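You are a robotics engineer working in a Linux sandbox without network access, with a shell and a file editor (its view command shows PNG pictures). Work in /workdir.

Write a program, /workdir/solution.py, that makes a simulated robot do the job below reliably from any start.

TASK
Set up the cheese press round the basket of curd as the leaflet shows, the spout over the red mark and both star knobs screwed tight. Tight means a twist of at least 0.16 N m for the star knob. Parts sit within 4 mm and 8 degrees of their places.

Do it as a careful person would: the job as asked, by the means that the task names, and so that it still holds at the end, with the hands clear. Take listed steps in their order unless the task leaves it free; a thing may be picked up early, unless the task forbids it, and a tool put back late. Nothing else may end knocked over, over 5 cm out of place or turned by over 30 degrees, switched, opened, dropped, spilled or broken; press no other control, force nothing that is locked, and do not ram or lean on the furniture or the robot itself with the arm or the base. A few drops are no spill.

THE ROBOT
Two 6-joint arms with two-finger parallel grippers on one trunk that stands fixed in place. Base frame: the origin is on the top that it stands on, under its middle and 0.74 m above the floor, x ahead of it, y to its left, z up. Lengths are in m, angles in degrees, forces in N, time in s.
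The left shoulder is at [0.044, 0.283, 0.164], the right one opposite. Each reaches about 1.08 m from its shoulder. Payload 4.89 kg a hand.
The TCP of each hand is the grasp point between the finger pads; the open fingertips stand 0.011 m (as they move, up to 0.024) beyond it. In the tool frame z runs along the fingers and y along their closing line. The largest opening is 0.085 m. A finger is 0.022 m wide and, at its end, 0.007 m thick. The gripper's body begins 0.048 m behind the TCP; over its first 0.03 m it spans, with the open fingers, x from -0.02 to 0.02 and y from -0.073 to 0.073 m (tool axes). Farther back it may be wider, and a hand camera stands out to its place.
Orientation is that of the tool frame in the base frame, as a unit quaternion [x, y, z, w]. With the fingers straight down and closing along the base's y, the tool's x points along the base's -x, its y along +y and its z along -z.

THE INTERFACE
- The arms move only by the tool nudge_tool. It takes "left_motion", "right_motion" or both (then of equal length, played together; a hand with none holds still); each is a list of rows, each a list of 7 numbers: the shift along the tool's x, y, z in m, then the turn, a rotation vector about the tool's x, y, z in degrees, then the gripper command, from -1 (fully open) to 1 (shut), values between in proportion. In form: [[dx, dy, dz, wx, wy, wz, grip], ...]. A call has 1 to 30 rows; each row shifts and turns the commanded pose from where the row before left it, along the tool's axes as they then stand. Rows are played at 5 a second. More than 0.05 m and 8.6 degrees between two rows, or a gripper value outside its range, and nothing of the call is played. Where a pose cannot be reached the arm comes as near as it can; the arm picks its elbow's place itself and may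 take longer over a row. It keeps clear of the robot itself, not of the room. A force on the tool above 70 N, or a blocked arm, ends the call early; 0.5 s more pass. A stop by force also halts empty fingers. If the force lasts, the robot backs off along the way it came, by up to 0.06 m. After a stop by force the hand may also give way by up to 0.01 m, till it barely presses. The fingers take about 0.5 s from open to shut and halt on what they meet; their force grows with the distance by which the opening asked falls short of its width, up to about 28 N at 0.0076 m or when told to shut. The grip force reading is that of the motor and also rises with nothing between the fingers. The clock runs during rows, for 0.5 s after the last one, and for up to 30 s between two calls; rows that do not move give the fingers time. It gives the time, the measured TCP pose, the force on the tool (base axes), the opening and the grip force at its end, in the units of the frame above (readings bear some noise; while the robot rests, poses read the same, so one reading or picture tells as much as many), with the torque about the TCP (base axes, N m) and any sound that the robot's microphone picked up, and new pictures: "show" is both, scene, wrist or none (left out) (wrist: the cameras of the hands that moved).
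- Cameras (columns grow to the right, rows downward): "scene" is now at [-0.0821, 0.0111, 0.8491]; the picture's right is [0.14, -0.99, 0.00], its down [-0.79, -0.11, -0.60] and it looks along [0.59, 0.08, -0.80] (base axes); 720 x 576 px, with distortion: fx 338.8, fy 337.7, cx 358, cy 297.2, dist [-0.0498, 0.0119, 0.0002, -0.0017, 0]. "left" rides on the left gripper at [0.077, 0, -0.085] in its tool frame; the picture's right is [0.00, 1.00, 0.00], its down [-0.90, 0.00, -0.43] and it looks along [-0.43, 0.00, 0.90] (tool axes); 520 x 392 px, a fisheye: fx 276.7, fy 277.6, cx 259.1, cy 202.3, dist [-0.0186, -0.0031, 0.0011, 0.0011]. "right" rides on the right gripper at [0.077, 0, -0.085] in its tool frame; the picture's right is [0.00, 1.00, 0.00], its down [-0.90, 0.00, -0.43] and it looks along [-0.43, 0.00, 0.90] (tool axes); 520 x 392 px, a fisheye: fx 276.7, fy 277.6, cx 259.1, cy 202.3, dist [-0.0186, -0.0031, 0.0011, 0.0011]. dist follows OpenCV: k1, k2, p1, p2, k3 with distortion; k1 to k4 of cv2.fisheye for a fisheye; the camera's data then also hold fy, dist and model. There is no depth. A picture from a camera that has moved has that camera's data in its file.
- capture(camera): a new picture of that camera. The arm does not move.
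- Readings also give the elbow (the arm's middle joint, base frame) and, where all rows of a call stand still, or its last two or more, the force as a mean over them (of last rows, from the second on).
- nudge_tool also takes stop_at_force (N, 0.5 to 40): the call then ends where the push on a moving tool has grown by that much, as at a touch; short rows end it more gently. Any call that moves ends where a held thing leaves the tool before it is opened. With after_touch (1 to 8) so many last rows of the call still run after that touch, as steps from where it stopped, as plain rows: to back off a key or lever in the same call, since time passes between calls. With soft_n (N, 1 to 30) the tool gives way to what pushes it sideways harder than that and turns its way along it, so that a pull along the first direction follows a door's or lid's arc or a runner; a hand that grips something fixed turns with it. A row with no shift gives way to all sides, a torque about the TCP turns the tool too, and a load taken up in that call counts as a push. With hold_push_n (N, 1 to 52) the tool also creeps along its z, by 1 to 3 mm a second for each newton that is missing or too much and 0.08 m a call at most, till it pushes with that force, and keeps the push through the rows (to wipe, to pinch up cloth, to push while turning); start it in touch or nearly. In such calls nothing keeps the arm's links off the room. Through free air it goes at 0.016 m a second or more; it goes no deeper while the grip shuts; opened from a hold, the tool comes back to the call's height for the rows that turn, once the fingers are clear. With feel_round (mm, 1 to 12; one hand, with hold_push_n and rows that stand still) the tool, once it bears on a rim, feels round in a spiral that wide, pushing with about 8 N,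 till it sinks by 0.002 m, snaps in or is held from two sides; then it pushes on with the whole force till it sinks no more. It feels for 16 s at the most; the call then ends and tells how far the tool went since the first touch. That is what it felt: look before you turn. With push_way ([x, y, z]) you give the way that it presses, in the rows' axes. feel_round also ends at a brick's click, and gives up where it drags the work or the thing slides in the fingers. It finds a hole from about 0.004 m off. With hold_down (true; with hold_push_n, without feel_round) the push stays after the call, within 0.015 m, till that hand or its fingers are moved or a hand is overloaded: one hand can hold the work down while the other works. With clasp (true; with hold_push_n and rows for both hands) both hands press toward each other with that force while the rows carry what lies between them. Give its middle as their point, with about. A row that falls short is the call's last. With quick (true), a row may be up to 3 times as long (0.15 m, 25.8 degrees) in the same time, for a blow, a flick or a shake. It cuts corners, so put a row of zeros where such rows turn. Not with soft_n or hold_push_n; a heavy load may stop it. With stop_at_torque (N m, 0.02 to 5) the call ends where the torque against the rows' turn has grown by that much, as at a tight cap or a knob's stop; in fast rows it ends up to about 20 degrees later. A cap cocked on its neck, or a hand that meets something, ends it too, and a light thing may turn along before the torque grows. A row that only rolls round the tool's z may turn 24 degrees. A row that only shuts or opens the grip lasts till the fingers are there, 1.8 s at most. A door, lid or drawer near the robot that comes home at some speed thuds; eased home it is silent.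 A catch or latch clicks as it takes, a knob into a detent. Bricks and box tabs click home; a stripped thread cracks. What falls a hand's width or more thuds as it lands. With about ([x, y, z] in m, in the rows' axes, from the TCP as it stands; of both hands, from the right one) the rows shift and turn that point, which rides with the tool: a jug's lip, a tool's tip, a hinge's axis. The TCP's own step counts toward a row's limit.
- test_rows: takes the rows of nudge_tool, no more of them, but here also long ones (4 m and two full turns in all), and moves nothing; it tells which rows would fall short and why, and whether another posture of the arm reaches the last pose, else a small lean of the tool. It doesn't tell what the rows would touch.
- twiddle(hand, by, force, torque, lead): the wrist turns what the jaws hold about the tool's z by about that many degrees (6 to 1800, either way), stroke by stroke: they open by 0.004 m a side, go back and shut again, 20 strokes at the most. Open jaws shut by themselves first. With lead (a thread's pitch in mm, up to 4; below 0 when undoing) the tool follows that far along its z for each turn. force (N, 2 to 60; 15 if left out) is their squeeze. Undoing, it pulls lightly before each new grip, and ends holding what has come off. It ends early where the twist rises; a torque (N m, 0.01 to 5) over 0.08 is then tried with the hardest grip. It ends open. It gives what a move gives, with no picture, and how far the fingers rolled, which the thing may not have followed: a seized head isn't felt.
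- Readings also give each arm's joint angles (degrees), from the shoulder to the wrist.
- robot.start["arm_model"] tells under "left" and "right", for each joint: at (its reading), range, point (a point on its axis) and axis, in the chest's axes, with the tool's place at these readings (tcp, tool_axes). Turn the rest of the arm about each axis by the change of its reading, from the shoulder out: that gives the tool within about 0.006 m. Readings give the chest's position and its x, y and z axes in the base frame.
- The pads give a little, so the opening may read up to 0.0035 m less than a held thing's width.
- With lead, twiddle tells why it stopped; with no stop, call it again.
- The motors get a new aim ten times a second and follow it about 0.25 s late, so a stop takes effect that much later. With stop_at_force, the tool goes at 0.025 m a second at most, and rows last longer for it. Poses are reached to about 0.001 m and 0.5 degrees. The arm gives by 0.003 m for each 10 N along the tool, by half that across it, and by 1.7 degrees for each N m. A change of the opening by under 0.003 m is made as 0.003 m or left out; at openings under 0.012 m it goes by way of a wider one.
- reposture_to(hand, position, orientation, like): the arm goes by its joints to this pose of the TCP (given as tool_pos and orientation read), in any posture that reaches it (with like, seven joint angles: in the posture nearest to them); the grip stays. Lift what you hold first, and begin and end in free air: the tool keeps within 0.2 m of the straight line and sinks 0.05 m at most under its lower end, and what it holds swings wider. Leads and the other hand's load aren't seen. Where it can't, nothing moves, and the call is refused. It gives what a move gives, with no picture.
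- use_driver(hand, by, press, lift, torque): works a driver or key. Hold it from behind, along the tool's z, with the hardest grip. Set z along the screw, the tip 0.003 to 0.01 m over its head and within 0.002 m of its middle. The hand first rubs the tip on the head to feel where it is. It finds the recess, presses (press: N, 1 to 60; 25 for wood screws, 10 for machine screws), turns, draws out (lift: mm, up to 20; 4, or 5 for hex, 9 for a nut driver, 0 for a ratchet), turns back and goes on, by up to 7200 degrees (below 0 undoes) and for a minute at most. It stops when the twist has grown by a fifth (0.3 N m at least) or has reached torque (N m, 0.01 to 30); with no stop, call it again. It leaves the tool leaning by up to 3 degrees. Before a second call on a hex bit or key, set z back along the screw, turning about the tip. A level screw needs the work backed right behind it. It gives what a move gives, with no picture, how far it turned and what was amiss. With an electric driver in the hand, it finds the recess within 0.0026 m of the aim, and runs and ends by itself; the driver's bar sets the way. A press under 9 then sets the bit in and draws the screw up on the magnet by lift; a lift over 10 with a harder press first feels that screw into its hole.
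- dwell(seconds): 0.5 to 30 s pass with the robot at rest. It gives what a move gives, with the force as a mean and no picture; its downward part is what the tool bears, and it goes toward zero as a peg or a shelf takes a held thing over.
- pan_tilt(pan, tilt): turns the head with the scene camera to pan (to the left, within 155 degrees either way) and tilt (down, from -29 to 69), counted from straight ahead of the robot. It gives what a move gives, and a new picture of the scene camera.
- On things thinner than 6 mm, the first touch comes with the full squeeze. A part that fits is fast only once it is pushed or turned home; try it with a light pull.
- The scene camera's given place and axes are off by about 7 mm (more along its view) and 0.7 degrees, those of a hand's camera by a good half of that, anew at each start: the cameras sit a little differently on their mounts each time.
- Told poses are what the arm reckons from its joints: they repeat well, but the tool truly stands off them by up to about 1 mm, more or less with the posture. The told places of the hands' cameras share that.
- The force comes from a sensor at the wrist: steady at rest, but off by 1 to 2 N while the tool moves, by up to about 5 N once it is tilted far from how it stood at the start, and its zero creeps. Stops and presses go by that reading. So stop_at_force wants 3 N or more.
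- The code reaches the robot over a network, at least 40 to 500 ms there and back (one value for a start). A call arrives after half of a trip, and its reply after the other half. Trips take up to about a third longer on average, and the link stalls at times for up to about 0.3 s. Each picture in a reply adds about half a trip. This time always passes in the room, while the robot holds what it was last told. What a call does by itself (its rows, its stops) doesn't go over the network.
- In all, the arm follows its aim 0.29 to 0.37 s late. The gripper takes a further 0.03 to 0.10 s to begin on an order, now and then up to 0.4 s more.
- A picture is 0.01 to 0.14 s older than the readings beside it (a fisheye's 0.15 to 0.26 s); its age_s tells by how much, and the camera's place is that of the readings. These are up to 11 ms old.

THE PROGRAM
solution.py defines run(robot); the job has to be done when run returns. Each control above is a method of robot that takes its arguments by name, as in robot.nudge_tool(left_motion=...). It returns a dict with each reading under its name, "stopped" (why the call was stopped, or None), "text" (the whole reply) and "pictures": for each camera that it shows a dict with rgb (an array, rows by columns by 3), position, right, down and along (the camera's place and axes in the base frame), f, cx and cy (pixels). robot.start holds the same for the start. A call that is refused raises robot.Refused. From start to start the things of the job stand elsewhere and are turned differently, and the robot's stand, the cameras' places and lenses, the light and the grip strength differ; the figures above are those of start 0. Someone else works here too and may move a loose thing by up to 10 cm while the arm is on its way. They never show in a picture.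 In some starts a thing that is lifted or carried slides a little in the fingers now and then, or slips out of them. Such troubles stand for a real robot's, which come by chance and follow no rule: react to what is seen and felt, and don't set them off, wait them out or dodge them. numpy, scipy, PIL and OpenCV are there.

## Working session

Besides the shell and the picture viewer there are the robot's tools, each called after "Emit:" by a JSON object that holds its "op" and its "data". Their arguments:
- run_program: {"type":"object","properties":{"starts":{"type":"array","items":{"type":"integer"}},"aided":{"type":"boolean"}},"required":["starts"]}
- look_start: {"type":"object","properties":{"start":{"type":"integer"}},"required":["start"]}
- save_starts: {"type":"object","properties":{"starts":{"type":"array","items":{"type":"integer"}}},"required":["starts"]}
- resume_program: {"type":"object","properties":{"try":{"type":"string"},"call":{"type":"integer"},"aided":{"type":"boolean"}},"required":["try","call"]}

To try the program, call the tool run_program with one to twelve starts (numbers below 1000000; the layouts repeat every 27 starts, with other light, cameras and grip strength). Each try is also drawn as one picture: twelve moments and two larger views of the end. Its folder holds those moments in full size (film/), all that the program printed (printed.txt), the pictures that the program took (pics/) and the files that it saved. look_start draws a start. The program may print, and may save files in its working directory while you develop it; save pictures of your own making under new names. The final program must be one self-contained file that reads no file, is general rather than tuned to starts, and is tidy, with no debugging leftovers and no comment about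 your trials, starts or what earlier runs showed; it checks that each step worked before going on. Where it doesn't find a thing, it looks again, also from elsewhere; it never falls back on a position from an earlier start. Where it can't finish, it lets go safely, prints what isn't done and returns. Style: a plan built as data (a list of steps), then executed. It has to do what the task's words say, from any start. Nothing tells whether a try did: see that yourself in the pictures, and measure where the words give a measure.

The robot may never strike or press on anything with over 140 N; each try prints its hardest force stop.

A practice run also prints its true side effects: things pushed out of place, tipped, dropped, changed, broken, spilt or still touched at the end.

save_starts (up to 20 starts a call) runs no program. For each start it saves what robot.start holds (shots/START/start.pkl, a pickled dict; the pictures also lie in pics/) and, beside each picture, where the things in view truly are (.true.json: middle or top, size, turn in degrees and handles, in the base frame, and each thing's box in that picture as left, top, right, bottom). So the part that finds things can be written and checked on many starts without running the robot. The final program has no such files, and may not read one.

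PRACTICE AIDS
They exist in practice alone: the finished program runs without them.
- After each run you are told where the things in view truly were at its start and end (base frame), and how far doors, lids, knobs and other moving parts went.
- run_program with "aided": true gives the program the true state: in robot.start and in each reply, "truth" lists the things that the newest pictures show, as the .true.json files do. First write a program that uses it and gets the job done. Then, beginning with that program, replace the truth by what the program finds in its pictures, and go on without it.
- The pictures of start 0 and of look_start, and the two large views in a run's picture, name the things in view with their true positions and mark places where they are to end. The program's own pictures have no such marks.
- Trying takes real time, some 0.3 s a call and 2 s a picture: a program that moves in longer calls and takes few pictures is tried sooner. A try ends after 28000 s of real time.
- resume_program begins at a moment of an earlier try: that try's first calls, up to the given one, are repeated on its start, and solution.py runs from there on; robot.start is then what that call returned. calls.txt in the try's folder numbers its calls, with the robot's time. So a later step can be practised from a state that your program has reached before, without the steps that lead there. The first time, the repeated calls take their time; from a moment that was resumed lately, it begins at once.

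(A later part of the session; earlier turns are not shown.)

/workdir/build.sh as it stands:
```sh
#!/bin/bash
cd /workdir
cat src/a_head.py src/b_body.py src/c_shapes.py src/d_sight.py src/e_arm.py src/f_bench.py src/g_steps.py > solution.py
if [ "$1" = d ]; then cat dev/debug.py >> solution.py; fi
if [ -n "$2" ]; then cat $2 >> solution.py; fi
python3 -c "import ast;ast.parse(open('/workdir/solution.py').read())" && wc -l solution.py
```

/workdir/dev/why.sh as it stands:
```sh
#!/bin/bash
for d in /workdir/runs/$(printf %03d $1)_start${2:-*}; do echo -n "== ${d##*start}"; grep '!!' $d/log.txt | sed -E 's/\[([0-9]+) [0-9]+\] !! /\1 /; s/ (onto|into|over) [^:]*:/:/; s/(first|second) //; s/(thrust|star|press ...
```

```bash
cd /workdir; grep -c "no clear way" runs/0{2}*/log.txt runs/02*/log.txt 2>/dev/null | grep -v ":0"; dev/why.sh 26 | cut -c1-400; cd dev;  (python3 mock.py "[1,2,3,4,5,6,7,9,11,12]" > /tmp/m1.txt & python3 mock.py "[14,15,17,18,20,21,22,23,24]" > /tmp/m2.txt; wait); cut -c1-200 /tmp/m1.txt /tmp/m2.txt
```

```text
runs/022_start7/log.txt:1
== 100 | 114 block: block is not where it was | 129 block: left arm did not arrive (stopped in row 6 (left h | 258 block: no block is to be seen | 271 Not done: block over disc's peg; bar over both rods; col | 271 real 1106 cpu 157
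== 101 | 292 The press is set up. | 292 real 1390 cpu 21
== 102 | 68 disc: disc is not where it was | 330 The press is set up. | 330 real 1540 cpu 30
== 103 | 47 basket: basket is not where it was | 292 The press is set up. | 292 real 1471 cpu 25
== 104 | 340 The press is set up. | 340 real 1640 cpu 22
== 105 | 294 The press is set up. | 294 real 1369 cpu 24
== 106 | 84 make room for arms: leaflet cannot be brought to where it | 247 block: block is not where it was | 524 leaflet back in its place: leaflet cannot be brought to ,588,652 | 653 Not done: leaflet back in its place | 653 real 2207 cpu 89
== 107 | 333 The press is set up. | 333 real 1469 cpu 28
== 108 | 348 The press is set up. | 348 real 1713 cpu 34
== 109 | 62 pan: right arm did not arrive (stopped in row 14 (right h | 110 pan: pan is not to be seen in fingers,149,224,283 | 352 pan: pan met something over its place | 390 pan: pan is not to be seen in fingers | 445 basket: right arm did not arrive (stopped in row 8 (righ | 700 The press is set up. | 700 real 3254 cpu 93
== 110 | 25 pan: pan is not where it was | 304 The press is set up. | 304 real 1423 cpu 24
== 111 | 293 The press is set up. | 293 real 1355 cpu 20
1 6s rows 1132 calls 154 parkl(13,0.45) cal6 cal1 look look look pan:r10 basket:r disc:r block:r bar:r7 collar:r collar:r knob:r knob:r parkr(28,0.45)
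2 6s rows 1157 calls 154 parkl(42,0.60) cal6 cal1 look look look pan:r basket:r disc:r block:r bar:r7 collar:r collar:r knob:r knob:r parkr(35,0.45)
3 6s rows 1129 calls 154 parkl(53,0.60) cal6 cal1 look look look pan:r basket:r disc:r block:r bar:r collar:r collar:r knob:r knob:r parkr(37,0.45)
4 5s rows 1137 calls 154 parkl(1,0.45) cal6 cal1 look look look pan:r10 basket:r disc:r block:r bar:r7 collar:r collar:r knob:r knob:r parkr(29,0.45)
5 5s rows 1181 calls 155 parkl(38,0.60) cal6 cal1 look look look pan:r10 basket:r disc:r block:r bar:r7 collar:r collar:r knob:r knob:r parkr(34,0.45)
6 5s rows 1151 calls 154 parkl(41,0.60) cal6 cal1 look look look pan:r basket:r disc:r block:r bar:r collar:r collar:r knob:r knob:r parkr(33,0.45)
7 6s rows 1153 calls 154 parkl(66,0.60) cal6 cal1 look look look pan:r10 basket:r disc:r block:r bar:r collar:r collar:r knob:r knob:r parkr(33,0.45)
9 6s rows 1122 calls 154 parkl(38,0.60) cal6 cal1 look look look pan:r10 basket:r disc:r block:r bar:r collar:r collar:r knob:r knob:r parkr(35,0.45)
11 6s rows 1131 calls 154 parkl(62,0.45) cal6 cal1 look look look pan:r basket:r disc:r block:r bar:r7 collar:r collar:r knob:r knob:r parkr(34,0.45)
12 6s rows 1127 calls 154 parkl(43,0.60) cal6 cal1 look look look pan:r basket:r disc:r block:r bar:r7 collar:r collar:r knob:r knob:r parkr(35,0.45)
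14 6s rows 1157 calls 155 parkl(42,0.60) cal6 cal1 look look look pan:r10 basket:r disc:r block:r bar:r collar:r collar:r knob:r knob:r parkr(35,0.45)
15 6s rows 1172 calls 156 parkl(68,0.45) cal6 cal1 look look look pan:r basket:r disc:r block:r bar:r collar:r collar:r knob:r knob:r parkr(38,0.45)
17 6s rows 1154 calls 155 parkl(41,0.60) cal6 cal1 look look look pan:r10 basket:r disc:r block:r bar:r7 collar:r collar:r knob:r knob:r parkr(34,0.45)
18 6s rows 1137 calls 154 parkl(9,0.60) cal6 cal1 look look look pan:r basket:r disc:r block:r bar:r collar:r collar:r knob:r knob:r parkr(30,0.45)
20 6s rows 1159 calls 154 parkl(55,0.60) cal6 cal1 look look look pan:r10 basket:r disc:r block:r bar:r7 collar:r collar:r knob:r knob:r parkr(33,0.45)
21 6s rows 1196 calls 155 parkl(52,0.60) cal6 cal1 look look look pan:r basket:r disc:r block:r bar:r7 collar:r collar:r knob:r knob:r parkr(37,0.45)
22 6s rows 1144 calls 154 parkl(72,0.60) cal6 cal1 look look look pan:r10 basket:r disc:r block:r bar:r7 collar:r collar:r knob:r knob:r parkr(38,0.45)
23 6s rows 1132 calls 155 parkl(11,0.60) cal6 cal1 look look look pan:r basket:r disc:r block:r bar:r7 collar:r collar:r knob:r knob:r parkr(29,0.45)
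24 6s rows 1160 calls 154 parkl(71,0.45) cal6 cal1 look look look pan:r10 basket:r disc:r block:r bar:r7 collar:r collar:r knob:r knob:r parkr(34,0.45)
```

```bash
cd /workdir; ./build.sh d
```

```text
1854 solution.py
```

Emit:
{"op": "run_program", "data": {"starts": [133,109,112,113,114,115,116,117,118,119,120,121]}}

```text
start 133: the program ran to its end; ended at 1159 s after 378 calls; force stops 0; side effects: none; picture: runs/028_start133/film.png
truly, at the start (base frame, m): cheese press base middle [0.533, -0.333, 0.096], turned 79.0 degrees; whey pan middle [0.601, -0.66, 0.027], turned -179.0 degrees; curd basket middle [0.452, -0.678, 0.061], turned 91.0 degrees; pressing disc middle [0.623, -0.056, 0.039], turned 99.0 degrees; pressing block middle [0.524, -0.072, 0.041], turned 99.0 degrees; cross bar middle [0.517, 0.059, 0.034], turned -171.0 degrees; thrust collar middle [0.499, -0.557, 0.025], turned 91.0 degrees; thrust collar middle [0.429, -0.559, 0.025], turned 91.0 degrees; star knob middle [0.445, -0.116, 0.028], turned 99.0 degrees; star knob middle [0.434, -0.047, 0.028], turned 99.0 degrees; cheese press right board middle [0.53, -0.015, 0.012], turned 99.0 degrees; cheese press leaflet middle [0.233, -0.335, 0.133], turned 90.0 degrees
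truly, at the end (base frame, m): cheese press base middle [0.53, -0.332, 0.096], turned 79.0 degrees; whey pan middle [0.545, -0.335, 0.038], turned 79.0 degrees; curd basket middle [0.53, -0.332, 0.076], turned 174.0 degrees; pressing disc middle [0.53, -0.332, 0.104], turned 56.0 degrees; pressing block middle [0.531, -0.333, 0.118], turned 61.0 degrees; cross bar middle [0.531, -0.332, 0.153], turned -100.0 degrees; thrust collar middle [0.513, -0.426, 0.172], turned 97.0 degrees; thrust collar middle [0.547, -0.239, 0.172], turned 125.0 degrees; star knob middle [0.547, -0.239, 0.194], turned -138.0 degrees; star knob middle [0.513, -0.426, 0.194], turned 147.0 degrees; cheese press leaflet middle [0.254, -0.333, 0.133], turned 90.0 degrees
The press is set up.

start 109: the program ran to its end; ended at 938 s after 291 calls; force stops 0; side effects: none; picture: runs/028_start109/film.png
truly, at the start (base frame, m): cheese press base middle [0.415, -0.006, 0.096], turned 36.0 degrees; whey pan middle [0.206, -0.283, 0.027], turned 124.0 degrees; curd basket middle [0.108, -0.168, 0.061], turned 34.0 degrees; pressing disc middle [0.642, 0.119, 0.039], turned 41.0 degrees; pressing block middle [0.576, 0.194, 0.041], turned 41.0 degrees; cross bar middle [0.684, 0.268, 0.034], turned 131.0 degrees; thrust collar middle [0.236, -0.142, 0.025], turned 34.0 degrees; thrust collar middle [0.196, -0.084, 0.025], turned 34.0 degrees; star knob middle [0.497, 0.238, 0.028], turned 41.0 degrees; star knob middle [0.55, 0.284, 0.028], turned 41.0 degrees; cheese press right board middle [0.627, 0.219, 0.012], turned 41.0 degrees; cheese press leaflet middle [0.213, 0.244, 0.133], turned 46.0 degrees
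truly, at the end (base frame, m): cheese press base middle [0.412, -0.006, 0.096], turned 36.0 degrees; whey pan middle [0.422, -0.02, 0.038], turned 34.0 degrees; curd basket middle [0.414, -0.007, 0.076], turned 11.0 degrees; pressing disc middle [0.415, -0.007, 0.104], turned 14.0 degrees; pressing block middle [0.415, -0.007, 0.118], turned 45.0 degrees; cross bar middle [0.413, -0.007, 0.153], turned -144.0 degrees; thrust collar middle [0.335, -0.062, 0.172], turned 39.0 degrees; thrust collar middle [0.49, 0.048, 0.172], turned 8.0 degrees; star knob middle [0.49, 0.049, 0.194], turned -164.0 degrees; star knob middle [0.335, -0.062, 0.194], turned -165.0 degrees; cheese press leaflet middle [0.213, 0.244, 0.133], turned 46.0 degrees
The press is set up.

start 112: the program ran to its end; ended at 856 s after 310 calls; force stops 0; side effects: none; picture: runs/028_start112/film.png
truly, at the start (base frame, m): cheese press base middle [0.423, -0.005, 0.096], turned 47.0 degrees; whey pan middle [0.208, -0.28, 0.027], turned 129.0 degrees; curd basket middle [0.102, -0.173, 0.061], turned 39.0 degrees; pressing disc middle [0.639, 0.135, 0.039], turned 47.0 degrees; pressing block middle [0.566, 0.203, 0.041], turned 47.0 degrees; cross bar middle [0.665, 0.288, 0.034], turned 137.0 degrees; thrust collar middle [0.227, -0.136, 0.025], turned 39.0 degrees; thrust collar middle [0.183, -0.082, 0.025], turned 39.0 degrees; star knob middle [0.483, 0.239, 0.028], turned 47.0 degrees; star knob middle [0.531, 0.29, 0.028], turned 47.0 degrees; cheese press right board middle [0.614, 0.233, 0.012], turned 47.0 degrees
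truly, at the end (base frame, m): cheese press base middle [0.42, -0.004, 0.096], turned 47.0 degrees; whey pan middle [0.43, -0.014, 0.038], turned 46.0 degrees; curd basket middle [0.419, -0.003, 0.076], turned 17.0 degrees; pressing disc middle [0.42, -0.002, 0.104], turned 31.0 degrees; pressing block middle [0.42, -0.002, 0.118], turned 63.0 degrees; cross bar middle [0.419, -0.003, 0.153], turned -133.0 degrees; thrust collar middle [0.354, -0.073, 0.172], turned 56.0 degrees; thrust collar middle [0.484, 0.066, 0.172], turned 31.0 degrees; star knob middle [0.485, 0.065, 0.194], turned -167.0 degrees; star knob middle [0.354, -0.073, 0.194], turned -168.0 degrees; cheese press leaflet middle [0.19, 0.213, 0.133], turned 48.0 degrees
The press is set up.

start 113: the program ran to its end; ended at 848 s after 290 calls; force stops 0; side effects: none; picture: runs/028_start113/film.png
truly, at the start (base frame, m): cheese press base middle [0.392, 0.026, 0.096], turned 57.0 degrees; whey pan middle [0.214, -0.289, 0.027], turned 127.0 degrees; curd basket middle [0.111, -0.179, 0.061], turned 37.0 degrees; pressing disc middle [0.653, 0.112, 0.039], turned 50.0 degrees; pressing block middle [0.576, 0.176, 0.041], turned 50.0 degrees; cross bar middle [0.67, 0.266, 0.034], turned 140.0 degrees; thrust collar middle [0.237, -0.146, 0.025], turned 37.0 degrees; thrust collar middle [0.195, -0.091, 0.025], turned 37.0 degrees; star knob middle [0.491, 0.207, 0.028], turned 50.0 degrees; star knob middle [0.536, 0.261, 0.028], turned 50.0 degrees; cheese press right board middle [0.623, 0.209, 0.012], turned 50.0 degrees; cheese press leaflet middle [0.205, 0.231, 0.133], turned 47.0 degrees; folded green t-shirt middle [0.904, 0.466, 0.052], turned 45.0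 degrees
truly, at the end (base frame, m): cheese press base middle [0.389, 0.027, 0.096], turned 56.0 degrees; whey pan middle [0.401, 0.019, 0.038], turned 56.0 degrees; curd basket middle [0.388, 0.028, 0.076], turned 36.0 degrees; pressing disc middle [0.388, 0.028, 0.104], turned 43.0 degrees; pressing block middle [0.388, 0.029, 0.118], turned 45.0 degrees; cross bar middle [0.389, 0.027, 0.153], turned -124.0 degrees; thrust collar middle [0.336, -0.052, 0.172], turned 29.0 degrees; thrust collar middle [0.442, 0.106, 0.172], turned -2.0 degrees; star knob middle [0.442, 0.106, 0.194], turned -99.0 degrees; star knob middle [0.336, -0.052, 0.194], turned -156.0 degrees
The press is set up.

start 114: the program ran to its end; ended at 1517 s after 522 calls; force stops 0; side effects: none; picture: runs/028_start114/film.png
truly, at the start (base frame, m): cheese press base middle [0.379, 0.035, 0.096], turned 40.0 degrees; whey pan middle [0.228, -0.254, 0.027], turned 137.0 degrees; curd basket middle [0.107, -0.164, 0.061], turned 47.0 degrees; pressing disc middle [0.606, 0.117, 0.039], turned 45.0 degrees; pressing block middle [0.535, 0.187, 0.041], turned 45.0 degrees; cross bar middle [0.638, 0.269, 0.034], turned 135.0 degrees; thrust collar middle [0.225, -0.11, 0.025], turned 47.0 degrees; thrust collar middle [0.174, -0.062, 0.025], turned 47.0 degrees; star knob middle [0.454, 0.226, 0.028], turned 45.0 degrees; star knob middle [0.503, 0.275, 0.028], turned 45.0 degrees; cheese press right board middle [0.585, 0.216, 0.012], turned 45.0 degrees; cheese press leaflet middle [0.214, 0.234, 0.133], turned 46.0 degrees
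truly, at the end (base frame, m): cheese press base middle [0.379, 0.035, 0.096], turned 40.0 degrees; whey pan middle [0.389, 0.024, 0.038], turned 40.0 degrees; curd basket middle [0.38, 0.035, 0.076], turned 25.0 degrees; pressing disc middle [0.38, 0.037, 0.104], turned 80.0 degrees; pressing block middle [0.38, 0.038, 0.118], turned 55.0 degrees; cross bar middle [0.379, 0.036, 0.153], turned -140.0 degrees; thrust collar middle [0.453, 0.097, 0.172], turned 58.0 degrees; thrust collar middle [0.306, -0.025, 0.172], turned 29.0 degrees; star knob middle [0.454, 0.226, 0.028], turned 45.0 degrees; star knob middle [0.503, 0.275, 0.028], turned 45.0 degrees; cheese press leaflet middle [0.214, 0.234, 0.133], turned 46.0 degrees
Not done: second thrust collar onto its rod; first star kno

start 115: the program ran to its end; ended at 919 s after 294 calls; force stops 0; side effects: none; picture: runs/028_start115/film.png
truly, at the start (base frame, m): cheese press base middle [0.333, 0.012, 0.096], turned 27.0 degrees; whey pan middle [0.188, -0.29, 0.027], turned 139.0 degrees; curd basket middle [0.064, -0.171, 0.061], turned 49.0 degrees; pressing disc middle [0.6, 0.09, 0.039], turned 41.0 degrees; pressing block middle [0.534, 0.165, 0.041], turned 41.0 degrees; cross bar middle [0.642, 0.24, 0.034], turned 131.0 degrees; thrust collar middle [0.182, -0.146, 0.025], turned 49.0 degrees; thrust collar middle [0.129, -0.1, 0.025], turned 49.0 degrees; star knob middle [0.456, 0.209, 0.028], turned 41.0 degrees; star knob middle [0.508, 0.255, 0.028], turned 41.0 degrees; cheese press right board middle [0.586, 0.19, 0.012], turned 41.0 degrees; cheese press leaflet middle [0.165, 0.223, 0.133], turned 45.0 degrees
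truly, at the end (base frame, m): cheese press base middle [0.333, 0.011, 0.096], turned 27.0 degrees; whey pan middle [0.338, -0.003, 0.038], turned 27.0 degrees; curd basket middle [0.332, 0.01, 0.076], turned 18.0 degrees; pressing disc middle [0.332, 0.01, 0.104], turned 65.0 degrees; pressing block middle [0.332, 0.011, 0.118], turned 67.0 degrees; cross bar middle [0.333, 0.011, 0.153], turned -152.0 degrees; thrust collar middle [0.418, 0.054, 0.172], turned 50.0 degrees; thrust collar middle [0.249, -0.033, 0.172], turned 55.0 degrees; star knob middle [0.417, 0.054, 0.194], turned -158.0 degrees; star knob middle [0.248, -0.033, 0.194], turned -160.0 degrees
The press is set up.

start 116: the program ran to its end; ended at 945 s after 331 calls; force stops 0; side effects: none; picture: runs/028_start116/film.png
truly, at the start (base frame, m): cheese press base middle [0.549, 0.11, 0.096], turned 102.0 degrees; whey pan middle [0.619, -0.213, 0.027], turned -178.0 degrees; curd basket middle [0.469, -0.233, 0.061], turned 92.0 degrees; pressing disc middle [0.638, 0.344, 0.039], turned 92.0 degrees; pressing block middle [0.539, 0.34, 0.041], turned 92.0 degrees; cross bar middle [0.548, 0.471, 0.034], turned -178.0 degrees; thrust collar middle [0.516, -0.111, 0.025], turned 92.0 degrees; thrust collar middle [0.446, -0.113, 0.025], turned 92.0 degrees; star knob middle [0.455, 0.306, 0.028], turned 92.0 degrees; star knob middle [0.452, 0.376, 0.028], turned 92.0 degrees; cheese press left board middle [0.548, -0.185, 0.014], turned 92.0 degrees; cheese press right board middle [0.551, 0.396, 0.012], turned 92.0 degrees; cheese press leaflet middle [0.229, 0.125, 0.133], turned 99.0 degrees
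truly, at the end (base frame, m): cheese press base middle [0.547, 0.111, 0.096], turned 102.0 degrees; whey pan middle [0.562, 0.116, 0.038], turned 103.0 degrees; curd basket middle [0.546, 0.113, 0.076], turned 165.0 degrees; pressing disc middle [0.546, 0.113, 0.104], turned 1.0 degrees; pressing block middle [0.546, 0.113, 0.118], turned 72.0 degrees; cross bar middle [0.548, 0.111, 0.153], turned 102.0 degrees; thrust collar middle [0.568, 0.019, 0.172], turned 87.0 degrees; thrust collar middle [0.527, 0.204, 0.172], turned 94.0 degrees; star knob middle [0.527, 0.204, 0.194], turned 124.0 degrees; star knob middle [0.567, 0.018, 0.194], turned 113.0 degrees; cheese press leaflet middle [0.23, 0.124, 0.133], turned 98.0 degrees
The press is set up.

start 117: the program ran to its end; ended at 942 s after 279 calls; force stops 0; side effects: none; picture: runs/028_start117/film.png
truly, at the start (base frame, m): cheese press base middle [0.343, -0.009, 0.096], turned 47.0 degrees; whey pan middle [0.204, -0.301, 0.027], turned 133.0 degrees; curd basket middle [0.108, -0.122, 0.061], turned 34.0 degrees; pressing disc middle [0.583, 0.08, 0.039], turned 48.0 degrees; pressing block middle [0.508, 0.147, 0.041], turned 48.0 degrees; cross bar middle [0.606, 0.234, 0.034], turned 138.0 degrees; thrust collar middle [0.211, -0.157, 0.025], turned 43.0 degrees; thrust collar middle [0.164, -0.105, 0.025], turned 44.0 degrees; star knob middle [0.425, 0.181, 0.028], turned 48.0 degrees; star knob middle [0.471, 0.233, 0.028], turned 48.0 degrees; cheese press right board middle [0.556, 0.178, 0.012], turned 48.0 degrees; cheese press leaflet middle [0.171, 0.223, 0.133], turned 43.0 degrees
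truly, at the end (base frame, m): cheese press base middle [0.342, -0.01, 0.096], turned 47.0 degrees; whey pan middle [0.353, -0.021, 0.038], turned 46.0 degrees; curd basket middle [0.341, -0.01, 0.076], turned 26.0 degrees; pressing disc middle [0.341, -0.009, 0.104], turned 30.0 degrees; pressing block middle [0.342, -0.008, 0.118], turned 61.0 degrees; cross bar middle [0.343, -0.01, 0.153], turned -133.0 degrees; thrust collar middle [0.408, 0.059, 0.172], turned 62.0 degrees; thrust collar middle [0.278, -0.079, 0.172], turned 26.0 degrees; star knob middle [0.407, 0.059, 0.194], turned -152.0 degrees; star knob middle [0.277, -0.079, 0.194], turned -168.0 degrees
The press is set up.

start 118: the program ran to its end; ended at 974 s after 327 calls; force stops 0; side effects: none; picture: runs/028_start118/film.png
truly, at the start (base frame, m): cheese press base middle [0.505, 0.087, 0.096], turned 94.0 degrees; whey pan middle [0.62, -0.227, 0.027], turned -178.0 degrees; curd basket middle [0.47, -0.248, 0.061], turned 92.0 degrees; pressing disc middle [0.605, 0.329, 0.039], turned 85.0 degrees; pressing block middle [0.505, 0.337, 0.041], turned 85.0 degrees; cross bar middle [0.531, 0.465, 0.034], turned 175.0 degrees; thrust collar middle [0.516, -0.126, 0.025], turned 92.0 degrees; thrust collar middle [0.446, -0.128, 0.025], turned 92.0 degrees; star knob middle [0.418, 0.314, 0.028], turned 85.0 degrees; star knob middle [0.424, 0.383, 0.028], turned 85.0 degrees; cheese press left board middle [0.549, -0.2, 0.014], turned 92.0 degrees; cheese press right board middle [0.525, 0.39, 0.012], turned 85.0 degrees; cheese press leaflet middle [0.213, 0.113, 0.133], turned 87.0 degrees
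truly, at the end (base frame, m): cheese press base middle [0.505, 0.088, 0.096], turned 95.0 degrees; whey pan middle [0.52, 0.09, 0.038], turned 95.0 degrees; curd basket middle [0.505, 0.088, 0.076], turned 162.0 degrees; pressing disc middle [0.506, 0.087, 0.104], turned 55.0 degrees; pressing block middle [0.506, 0.087, 0.118], turned 58.0 degrees; cross bar middle [0.504, 0.089, 0.153], turned 95.0 degrees; thrust collar middle [0.512, -0.006, 0.172], turned 90.0 degrees; thrust collar middle [0.497, 0.183, 0.172], turned 93.0 degrees; star knob middle [0.497, 0.183, 0.194], turned -151.0 degrees; star knob middle [0.512, -0.006, 0.194], turned 131.0 degrees; cheese press leaflet middle [0.211, 0.114, 0.133], turned 87.0 degrees
The press is set up.

start 119: the program ran to its end; ended at 883 s after 323 calls; force stops 0; side effects: none; picture: runs/028_start119/film.png
truly, at the start (base frame, m): cheese press base middle [0.386, 0.051, 0.096], turned 40.0 degrees; whey pan middle [0.189, -0.25, 0.027], turned 132.0 degrees; curd basket middle [0.077, -0.149, 0.061], turned 42.0 degrees; pressing disc middle [0.594, 0.165, 0.039], turned 44.0 degrees; pressing block middle [0.525, 0.237, 0.041], turned 44.0 degrees; cross bar middle [0.629, 0.316, 0.034], turned 134.0 degrees; thrust collar middle [0.2, -0.106, 0.025], turned 42.0 degrees; thrust collar middle [0.153, -0.054, 0.025], turned 42.0 degrees; star knob middle [0.444, 0.278, 0.028], turned 44.0 degrees; star knob middle [0.495, 0.326, 0.028], turned 44.0 degrees; cheese press leaflet middle [0.168, 0.247, 0.133], turned 42.0 degrees; cheese press right board middle [0.575, 0.264, 0.012], turned 44.0 degrees
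truly, at the end (base frame, m): cheese press base middle [0.386, 0.049, 0.096], turned 39.0 degrees; whey pan middle [0.396, 0.036, 0.038], turned 39.0 degrees; curd basket middle [0.386, 0.049, 0.076], turned 22.0 degrees; pressing disc middle [0.387, 0.05, 0.104], turned 51.0 degrees; pressing block middle [0.387, 0.05, 0.118], turned 50.0 degrees; cross bar middle [0.386, 0.049, 0.153], turned 39.0 degrees; thrust collar middle [0.312, -0.011, 0.172], turned 47.0 degrees; thrust collar middle [0.46, 0.108, 0.172], turned 49.0 degrees; star knob middle [0.461, 0.108, 0.194], turned -160.0 degrees; star knob middle [0.312, -0.01, 0.194], turned -165.0 degrees
The press is set up.

start 120: the program ran to its end; ended at 878 s after 306 calls; force stops 0; side effects: none; picture: runs/028_start120/film.png
truly, at the start (base frame, m): cheese press base middle [0.374, 0.039, 0.096], turned 48.0 degrees; whey pan middle [0.215, -0.258, 0.027], turned 135.0 degrees; curd basket middle [0.099, -0.162, 0.061], turned 45.0 degrees; pressing disc middle [0.625, 0.123, 0.039], turned 44.0 degrees; pressing block middle [0.556, 0.195, 0.041], turned 44.0 degrees; cross bar middle [0.66, 0.274, 0.034], turned 134.0 degrees; thrust collar middle [0.219, -0.113, 0.025], turned 45.0 degrees; thrust collar middle [0.17, -0.064, 0.025], turned 45.0 degrees; star knob middle [0.476, 0.236, 0.028], turned 44.0 degrees; star knob middle [0.526, 0.284, 0.028], turned 44.0 degrees; cheese press leaflet middle [0.163, 0.229, 0.133], turned 43.0 degrees; cheese press right board middle [0.606, 0.223, 0.012], turned 44.0 degrees
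truly, at the end (base frame, m): cheese press base middle [0.375, 0.036, 0.096], turned 47.0 degrees; whey pan middle [0.385, 0.026, 0.038], turned 47.0 degrees; curd basket middle [0.373, 0.036, 0.076], turned 34.0 degrees; pressing disc middle [0.374, 0.036, 0.104], turned 26.0 degrees; pressing block middle [0.374, 0.037, 0.118], turned 59.0 degrees; cross bar middle [0.374, 0.037, 0.153], turned -133.0 degrees; thrust collar middle [0.44, 0.106, 0.172], turned 72.0 degrees; thrust collar middle [0.311, -0.033, 0.172], turned 42.0 degrees; star knob middle [0.31, -0.033, 0.194], turned -173.0 degrees; star knob middle [0.44, 0.106, 0.194], turned -156.0 degrees
The press is set up.

start 121: the program ran to its end; ended at 1248 s after 517 calls; force stops 0; side effects: none; picture: runs/028_start121/film.png
truly, at the start (base frame, m): cheese press base middle [0.518, 0.084, 0.096], turned 85.0 degrees; whey pan middle [0.621, -0.224, 0.027], turned -176.0 degrees; curd basket middle [0.472, -0.248, 0.061], turned 94.0 degrees; pressing disc middle [0.6, 0.312, 0.039], turned 85.0 degrees; pressing block middle [0.501, 0.321, 0.041], turned 85.0 degrees; cross bar middle [0.528, 0.449, 0.034], turned 175.0 degrees; thrust collar middle [0.514, -0.125, 0.025], turned 94.0 degrees; thrust collar middle [0.444, -0.129, 0.025], turned 94.0 degrees; star knob middle [0.413, 0.299, 0.028], turned 85.0 degrees; star knob middle [0.42, 0.368, 0.028], turned 85.0 degrees; cheese press left board middle [0.549, -0.198, 0.014], turned 94.0 degrees; cheese press right board middle [0.521, 0.374, 0.012], turned 85.0 degrees; cheese press leaflet middle [0.216, 0.078, 0.133], turned 97.0 degrees
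truly, at the end (base frame, m): cheese press base middle [0.516, 0.086, 0.096], turned 85.0 degrees; whey pan middle [0.532, 0.085, 0.038], turned 85.0 degrees; curd basket middle [0.517, 0.087, 0.076], turned 151.0 degrees; pressing disc middle [0.516, 0.087, 0.104], turned 44.0 degrees; pressing block middle [0.515, 0.087, 0.118], turned 40.0 degrees; cross bar middle [0.517, 0.086, 0.153], turned 85.0 degrees; thrust collar middle [0.508, -0.009, 0.172], turned 79.0 degrees; thrust collar middle [0.525, 0.18, 0.172], turned 117.0 degrees; star knob middle [0.525, 0.18, 0.194], turned -163.0 degrees; star knob middle [0.508, -0.009, 0.194], turned 123.0 degrees; cheese press leaflet middle [0.215, 0.077, 0.133], turned 97.0 degrees
The press is set up.
```

```bash
cd /workdir; dev/why.sh 28 | cut -c1-900
```

```text
== 109 | 291 The press is set up. | 291 real 1614 cpu 19
== 112 | 53 basket: right arm did not arrive (stopped in row 6 (right | 310 The press is set up. | 310 real 1521 cpu 22
== 113 | 290 The press is set up. | 290 real 1450 cpu 18
== 114 | 47 basket: basket is not where it was | 104 block: right arm did not arrive (stopped in row 7 (right | 294 collar: press is not to be seen | 416 collar: no collar is to be seen,521 | 522 Not done: collar onto its rod; first knob onto its rod;  | 522 real 2110 cpu 136
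== 115 | 294 The press is set up. | 294 real 1614 cpu 19
== 116 | 331 The press is set up. | 331 real 1599 cpu 36
== 117 | 279 The press is set up. | 279 real 1610 cpu 19
== 118 | 327 The press is set up. | 327 real 1626 cpu 32
== 119 | 75 disc: right arm did not arrive (stopped in row 8 (right h | 323 The press is set up. | 323 real 1517 cpu 27
== 120 | 306 The press is set up. | 306 real 1576 cpu 18
== 121 | 358 knob tight: knob is not tight,456 | 517 The press is set up. | 517 real 2244 cpu 27
== 133 | 167 collar: right arm did not arrive (stopped in row 6 (righ,203 | 378 The press is set up. | 378 real 1919 cpu 42
```

```bash
cd /workdir; cat dev/seg.py | head -20; python3 dev/seg.py 28.114 240 312 . 190
```

```text
import re,sys
# seg.py RUN.START from to [regex]
r,s=sys.argv[1].split('.'); a,b=map(int,sys.argv[2:4]); pat=sys.argv[4] if len(sys.argv)>4 else '.'
for l in open('/workdir/runs/%03d_start%s/log.txt'%(int(r),s)):
    m=re.match(r'\[(\d+) ',l)
    if m and a<=int(m[1])<=b and re.search(pat,l): print(re.sub(' +',' ',l.rstrip()).replace("'stop_at_force': ",'')[:int(sys.argv[5]) if len(sys.argv)>5 else 150])
[240 584] r nudge 4 {6} [0.3057, -0.0253, 0.2257] F [0.0, 0.5, 0.8] Mz 0.03 gap 0.0255
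[241 586] fit thrust collar 1 (0.3055,-0.0258,0.1993,y-20.4,t0.3) d [ 0.1 -0.1 -0.2] q0.90 s0.85
[241 586] fit thrust collar 1 (0.3055,-0.0258,0.1993,y-20.4,t0.3) d [ 0.1 -0.2 3.8] q0.90 s0.85
[241 586] fit thrust collar 1 (0.3055,-0.0258,0.1993,y-20.4,t0.3) d [ 0.1 -0.2 7.8] q0.90 s0.85
[241 586] fit thrust collar 1 (0.3050,-0.0252,0.1870,y-20.4,t0.3) d [-0.4 0.4 -0.4] q0.10 s0.88
[241 586] fit thrust collar 1 (0.3054,-0.0259,0.1995,y-20.4,t0.3) d [ 0.1 -0.2 0. ] q0.90 s0.85
[241 586] fit press 2 (0.3797,0.0352,0.0000,y39.3,t0.0) d [0.1 0.2 0. ] q0.75 s0.48
[242 587] settle [ 0.1 -1.2 4.5] -> [ 0.8 0.8 -0.5] [-0.08 0.22 0.17]
[243 588] settle [ 0.8 0.8 -0.5] -> [-0.8 -0.2 0.5] [-0.08 0.22 0.17]
[244 590] settle [-0.8 -0.2 0.5] -> [-0. -0.2 0.4] [ 0.05 -0.47 0.17]
[245 591] settle [-0. -0.2 0.4] -> [-0.1 -0.1 -0.5] [-0.08 0.22 -0.44]
[246 593] r nudge 16 {4.0} [0.3059, -0.0243, 0.216] F [-1.1, 0.7, 0.1] Mz 0.02 gap 0.0255 TOUCH
[249 600] fit thrust collar 1 (0.3056,-0.0256,0.2359,y68.8,t0.3) d [0.2 0.2 0.4] q0.79 s0.88
[249 600] fit thrust collar 1 (0.3056,-0.0256,0.2358,y68.8,t0.3) d [0.2 0.2 4.4] q0.79 s0.88
[249 600] fit thrust collar 1 (0.3041,-0.0268,0.2267,y68.8,t0.3) d [-1.3 -1.1 -0.7] q0.19 s0.88
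[249 600] fit thrust collar 1 (0.3041,-0.0268,0.2263,y68.8,t0.3) d [-1.3 -1.1 2.8] q0.24 s0.88
[249 600] fit thrust collar 1 (0.3054,-0.0254,0.2355,y68.8,t0.3) d [ 0. 0.4 -0. ] q0.76 s0.85
[249 600] fit press 1 (0.3793,0.0353,0.0001,y39.4,t0.0) d [-0.3 0. 0.1] q0.73 s0.56
[251 606] r nudge 4 {6} [0.3058, -0.0241, 0.2248] F [-0.2, 0.5, 0.4] Mz 0.04 gap 0.0255
[252 607] fit thrust collar 1 (0.3055,-0.0247,0.1986,y-20.5,t0.1) d [ 0.2 -0.3 -0.1] q0.88 s0.84
[252 607] fit thrust collar 1 (0.3055,-0.0247,0.1986,y-20.5,t0.1) d [ 0.2 -0.3 3.9] q0.88 s0.84
[252 607] fit thrust collar 1 (0.3057,-0.0249,0.1982,y-20.5,t0.1) d [ 0.4 -0.5 7.6] q0.66 s0.85
[252 607] fit thrust collar 1 (0.3050,-0.0240,0.1856,y-20.5,t0.1) d [-0.3 0.4 -1. ] q0.17 s0.88
[252 607] fit thrust collar 1 (0.3055,-0.0247,0.1986,y-20.5,t0.1) d [ 0.2 -0.3 -0. ] q0.88 s0.84
[252 607] fit press 2 (0.3796,0.0353,0.0000,y39.4,t0.0) d [0.2 0. 0. ] q0.73 s0.49
[253 609] settle [0.1 0.9 3.7] -> [-0.2 -0.4 0.4] [-0.11 -0.04 0.41]
[254 610] settle [-0.2 -0.4 0.4] -> [-0.3 -0.4 0.4] [-0.11 -0.04 -0.09]
[255 614] r nudge 16 {4.0} [0.306, -0.0254, 0.1895] F [-0.4, 1.3, 0.7] Mz 0.06 gap 0.0255
[256 616] r nudge 1 [0.306, -0.0254, 0.1895] F [-0.3, 1.3, 0.7] Mz 0.05 gap 0.0445
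[257 618] > check_seat right (-0.0950,0.0000,0.1630,y-60.0,t0.0)
[258 619] fit press 1 (0.3796,0.0353,-0.0000,y39.3,t0.0) d [ 0. -0. -0.] q0.70 s0.39
[258 619] fit thrust collar 1 (0.3056,-0.0262,0.1631,y-20.9,t0.0) d [-0.5 -1.2 0.1] q0.56 s0.90
[258 619] > carry_out second thrust collar onto its rod
[258 619] > take right thrust collar (0.2254,-0.1100,0.0425,y-150.1,t0.0) lean 0 spin 330 tilt None w 0.026 score 0.055
[259 621] r nudge 1 [0.3057, -0.0256, 0.2347] F [-0.2, 0.7, -0.9] Mz 0.02 gap 0.0445
[261 625] fit thrust collar 1 (0.2251,-0.1095,0.0160,y-0.1,t0.0) d [-0.4 0.4 0. ] q0.81 s1.00
[263 628] fit thrust collar 2 (0.2249,-0.1097,0.0160,y-0.3,t0.0) d [-0.1 -0.2 -0. ] q0.83 s1.00
[263 628] fit thrust collar 2 (0.2301,-0.1067,0.0001,y-0.5,t0.0) d [0.7 0.3 0.1] q0.42 s1.00
[263 628] fit thrust collar 2 (0.2249,-0.1097,0.0160,y-0.2,t0.0) d [-0.1 -0.2 -0. ] q0.81 s1.00
[263 628] fit thrust collar 2 (0.2250,-0.1097,0.0158,y-0.4,t0.0) d [ 0.1 0. -0.2] q0.85 s1.00
[263 628] fit thrust collar 2 (0.2250,-0.1097,0.0160,y-0.4,t0.0) d [ 0. 0. -0.] q0.81 s1.00
[265 632] r nudge 9 {4.0} [0.2249, -0.109, 0.0431] F [-0.1, 0.8, 0.1] Mz 0.05 gap 0.0445
[266 634] fit thrust collar 1 (0.2249,-0.1098,0.0159,y-0.2,t0.0) d [-0. -0.1 -0.1] q0.98 s1.00
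[267 636] r nudge 1 [0.2249, -0.109, 0.0431] F [0.4, 0.6, 0.2] Mz 0.04 gap 0.026
[268 638] > insert right thrust collar (0.2249,-0.1098,0.0425,y-150.2,t0.0) lean 0 spin 330 tilt None w 0.026 score 0.055
[270 644] fit thrust collar 1 (0.4539,0.0948,0.2355,y99.2,t0.2) d [ 0.3 0.2 -0.3] q0.90 s0.88
[270 644] fit thrust collar 1 (0.4539,0.0947,0.2356,y99.2,t0.2) d [0.3 0.2 3.7] q0.90 s0.88
[270 644] fit thrust collar 1 (0.4530,0.0940,0.2287,y99.2,t0.2) d [-0.7 -0.6 0.8] q0.21 s0.90
[270 644] fit thrust collar 1 (0.4525,0.0936,0.2264,y99.2,t0.2) d [-1.2 -1. 2.6] q0.19 s0.88
[270 644] fit thrust collar 1 (0.4541,0.0946,0.2359,y99.2,t0.2) d [ 0.4 0. -0. ] q0.84 s0.90
[270 644] fit press 1 (0.3793,0.0360,0.0000,y39.5,t0.0) d [-0.3 0.8 0. ] q0.68 s0.56
[272 650] r nudge 4 {6} [0.4522, 0.097, 0.2258] F [0.0, 0.7, 0.2] Mz 0.05 gap 0.026
[273 652] fit thrust collar 1 (0.4520,0.0966,0.1986,y9.7,t0.2) d [ 0.1 -0.1 -0.2] q0.81 s0.90
[273 652] fit thrust collar 1 (0.4520,0.0966,0.1986,y9.7,t0.2) d [ 0.1 -0.1 3.8] q0.81 s0.90
[273 652] fit thrust collar 1 (0.4520,0.0966,0.1986,y9.7,t0.2) d [ 0.1 -0.1 7.8] q0.77 s0.90
[273 652] fit thrust collar 1 (0.4514,0.0973,0.1869,y9.7,t0.2) d [-0.5 0.6 0.2] q0.10 s0.85
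[273 652] fit thrust collar 1 (0.4520,0.0965,0.1988,y9.7,t0.2) d [ 0. -0.2 -0. ] q0.79 s0.90
[273 652] fit press 2 (0.3793,0.0361,-0.0001,y39.4,t0.0) d [-0. 0.1 -0.1] q0.73 s0.45
[274 653] settle [-0.7 0. 3.8] -> [ 0.5 -0.2 -0.2] [0.25 0.33 0.29]
[275 655] settle [ 0.5 -0.2 -0.2] -> [-0.8 0.2 0.8] [-0.18 -0.19 0.29]
[276 656] settle [-0.8 0.2 0.8] -> [ 0.3 -0.1 -0.5] [-0.07 -0.15 -0.18]
[277 658] r nudge 16 {4.0} [0.4531, 0.0968, 0.2168] F [-1.1, 0.3, 0.9] Mz 0.04 gap 0.026 TOUCH
[280 665] fit thrust collar 1 (0.4521,0.0968,0.2349,y99.4,t0.3) d [ 0.1 0.1 -0.2] q0.86 s0.88
[280 665] fit thrust collar 1 (0.4521,0.0968,0.2349,y99.4,t0.3) d [0.1 0.1 3.8] q0.86 s0.88
[280 665] fit thrust collar 1 (0.4532,0.0977,0.2258,y99.4,t0.3) d [ 1.2 1. -1.3] q0.20 s0.92
[280 665] fit thrust collar 1 (0.4506,0.0955,0.2257,y99.4,t0.3) d [-1.5 -1.2 2.6] q0.21 s0.88
[280 665] fit thrust collar 1 (0.4522,0.0967,0.2351,y99.4,t0.3) d [ 0.2 -0. 0. ] q0.86 s0.88
[280 665] fit press 1 (0.3792,0.0361,0.0001,y39.5,t0.0) d [-0.1 0. 0.1] q0.66 s0.55
[282 671] r nudge 4 {6} [0.4524, 0.0976, 0.2261] F [0.2, 0.4, -0.4] Mz 0.03 gap 0.026
[283 672] fit thrust collar 1 (0.4521,0.0973,0.1989,y9.5,t0.3) d [ 0.1 -0.1 -0.2] q0.83 s0.88
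[283 672] fit thrust collar 1 (0.4521,0.0973,0.1990,y9.5,t0.3) d [ 0. -0.1 3.8] q0.81 s0.88
[283 672] fit thrust collar 1 (0.4521,0.0973,0.1990,y9.5,t0.3) d [ 0. -0.1 7.8] q0.81 s0.88
[283 672] fit thrust collar 1 (0.4515,0.0980,0.1874,y9.5,t0.3) d [-0.5 0.6 0.2] q0.12 s0.88
[283 672] fit thrust collar 1 (0.4520,0.0972,0.1992,y9.5,t0.3) d [-0.1 -0.2 -0. ] q0.81 s0.88
[283 672] fit press 2 (0.3791,0.0362,-0.0001,y39.4,t0.0) d [-0.2 0.1 -0.1] q0.71 s0.44
[284 674] settle [-0.4 0.6 4.2] -> [ 0.5 -0.6 -0.4] [ 0.36 0.01 -0.09]
[285 675] settle [ 0.5 -0.6 -0.4] -> [-0.4 0.4 0.4] [-0.43 -0.15 0.42]
[286 676] settle [-0.4 0.4 0.4] -> [-0.2 0.6 -0.5] [ 0.36 0.01 -0.2 ]
[287 678] settle [-0.2 0.6 -0.5] -> [ 0.7 -0.7 0.7] [-0.12 0.32 -0.09]
[288 681] r nudge 17 {4.0} [0.4524, 0.0968, 0.203] F [0.3, 0.8, -0.1] Mz 0.04 gap 0.026 TOUCH
[289 684] r nudge 7 {8} [0.4526, 0.0964, 0.1905] F [-1.3, -2.9, 0.5] Mz 0.04 gap 0.026
[290 685] r nudge 1 [0.4533, 0.0979, 0.1903] F [-1.2, 0.5, -0.4] Mz 0.03 gap 0.0437
[291 687] > check_seat right (0.0950,0.0000,0.1630,y-30.0,t0.0)
[292 688] fit press 1 (0.3795,0.0366,-0.0002,y39.4,t0.0) d [ 0.4 0.4 -0.2] q0.76 s0.35
[292 688] fit thrust collar 1 (0.4523,0.0963,0.1630,y9.3,t0.0) d [-0.6 -0.5 0. ] q0.49 s0.90
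[294 693] fit press 1 (0.3795,0.0367,-0.0001,y39.4,t0.0) d [ 0. 0.1 -0.1] q0.48 s0.47
[294 693] find press []
[294 693] fit press 1 (0.3795,0.0366,-0.0001,y39.4,t0.0) d [ 0. -0. -0.1] q0.47 s0.47
[294 693] !! second thrust collar onto its rod: the press is not to be seen
[296 699] find thrust collar ['(0.3436,0.0214,0.0160,y0.1,t0.0)q0.62 s1.00', '(-0.0411,-0.0052,0.0160,y0.0,t0.0)q0.46 s1.00', '(-0.0149,-0.0049,0.0160,y0.0,t0.0)q0.46 s1.00']
[298 705] find thrust collar []
[298 705] note_fallen + [] - []
[300 712] find thrust collar []
[302 718] find thrust collar []
[302 718] note_fallen + [] - []
[304 726] find thrust collar []
[306 732] find thrust collar []
[306 732] note_fallen + [] - []
[308 741] find thrust collar ['(0.8144,0.4234,-0.0000,y0.0,t0.0)q0.54 s1.00', '(0.9168,0.3505,0.0160,y-0.0,t0.0)q0.48 s1.00']
[310 746] find thrust collar []
[310 746] note_fallen + [] - []
[312 752] find thrust collar ['(0.1857,0.1563,-0.0000,y0.1,t0.0)q0.50 s1.00', '(0.3853,-0.0145,-0.0000,y0.1,t0.0)q0.50 s1.00']
```

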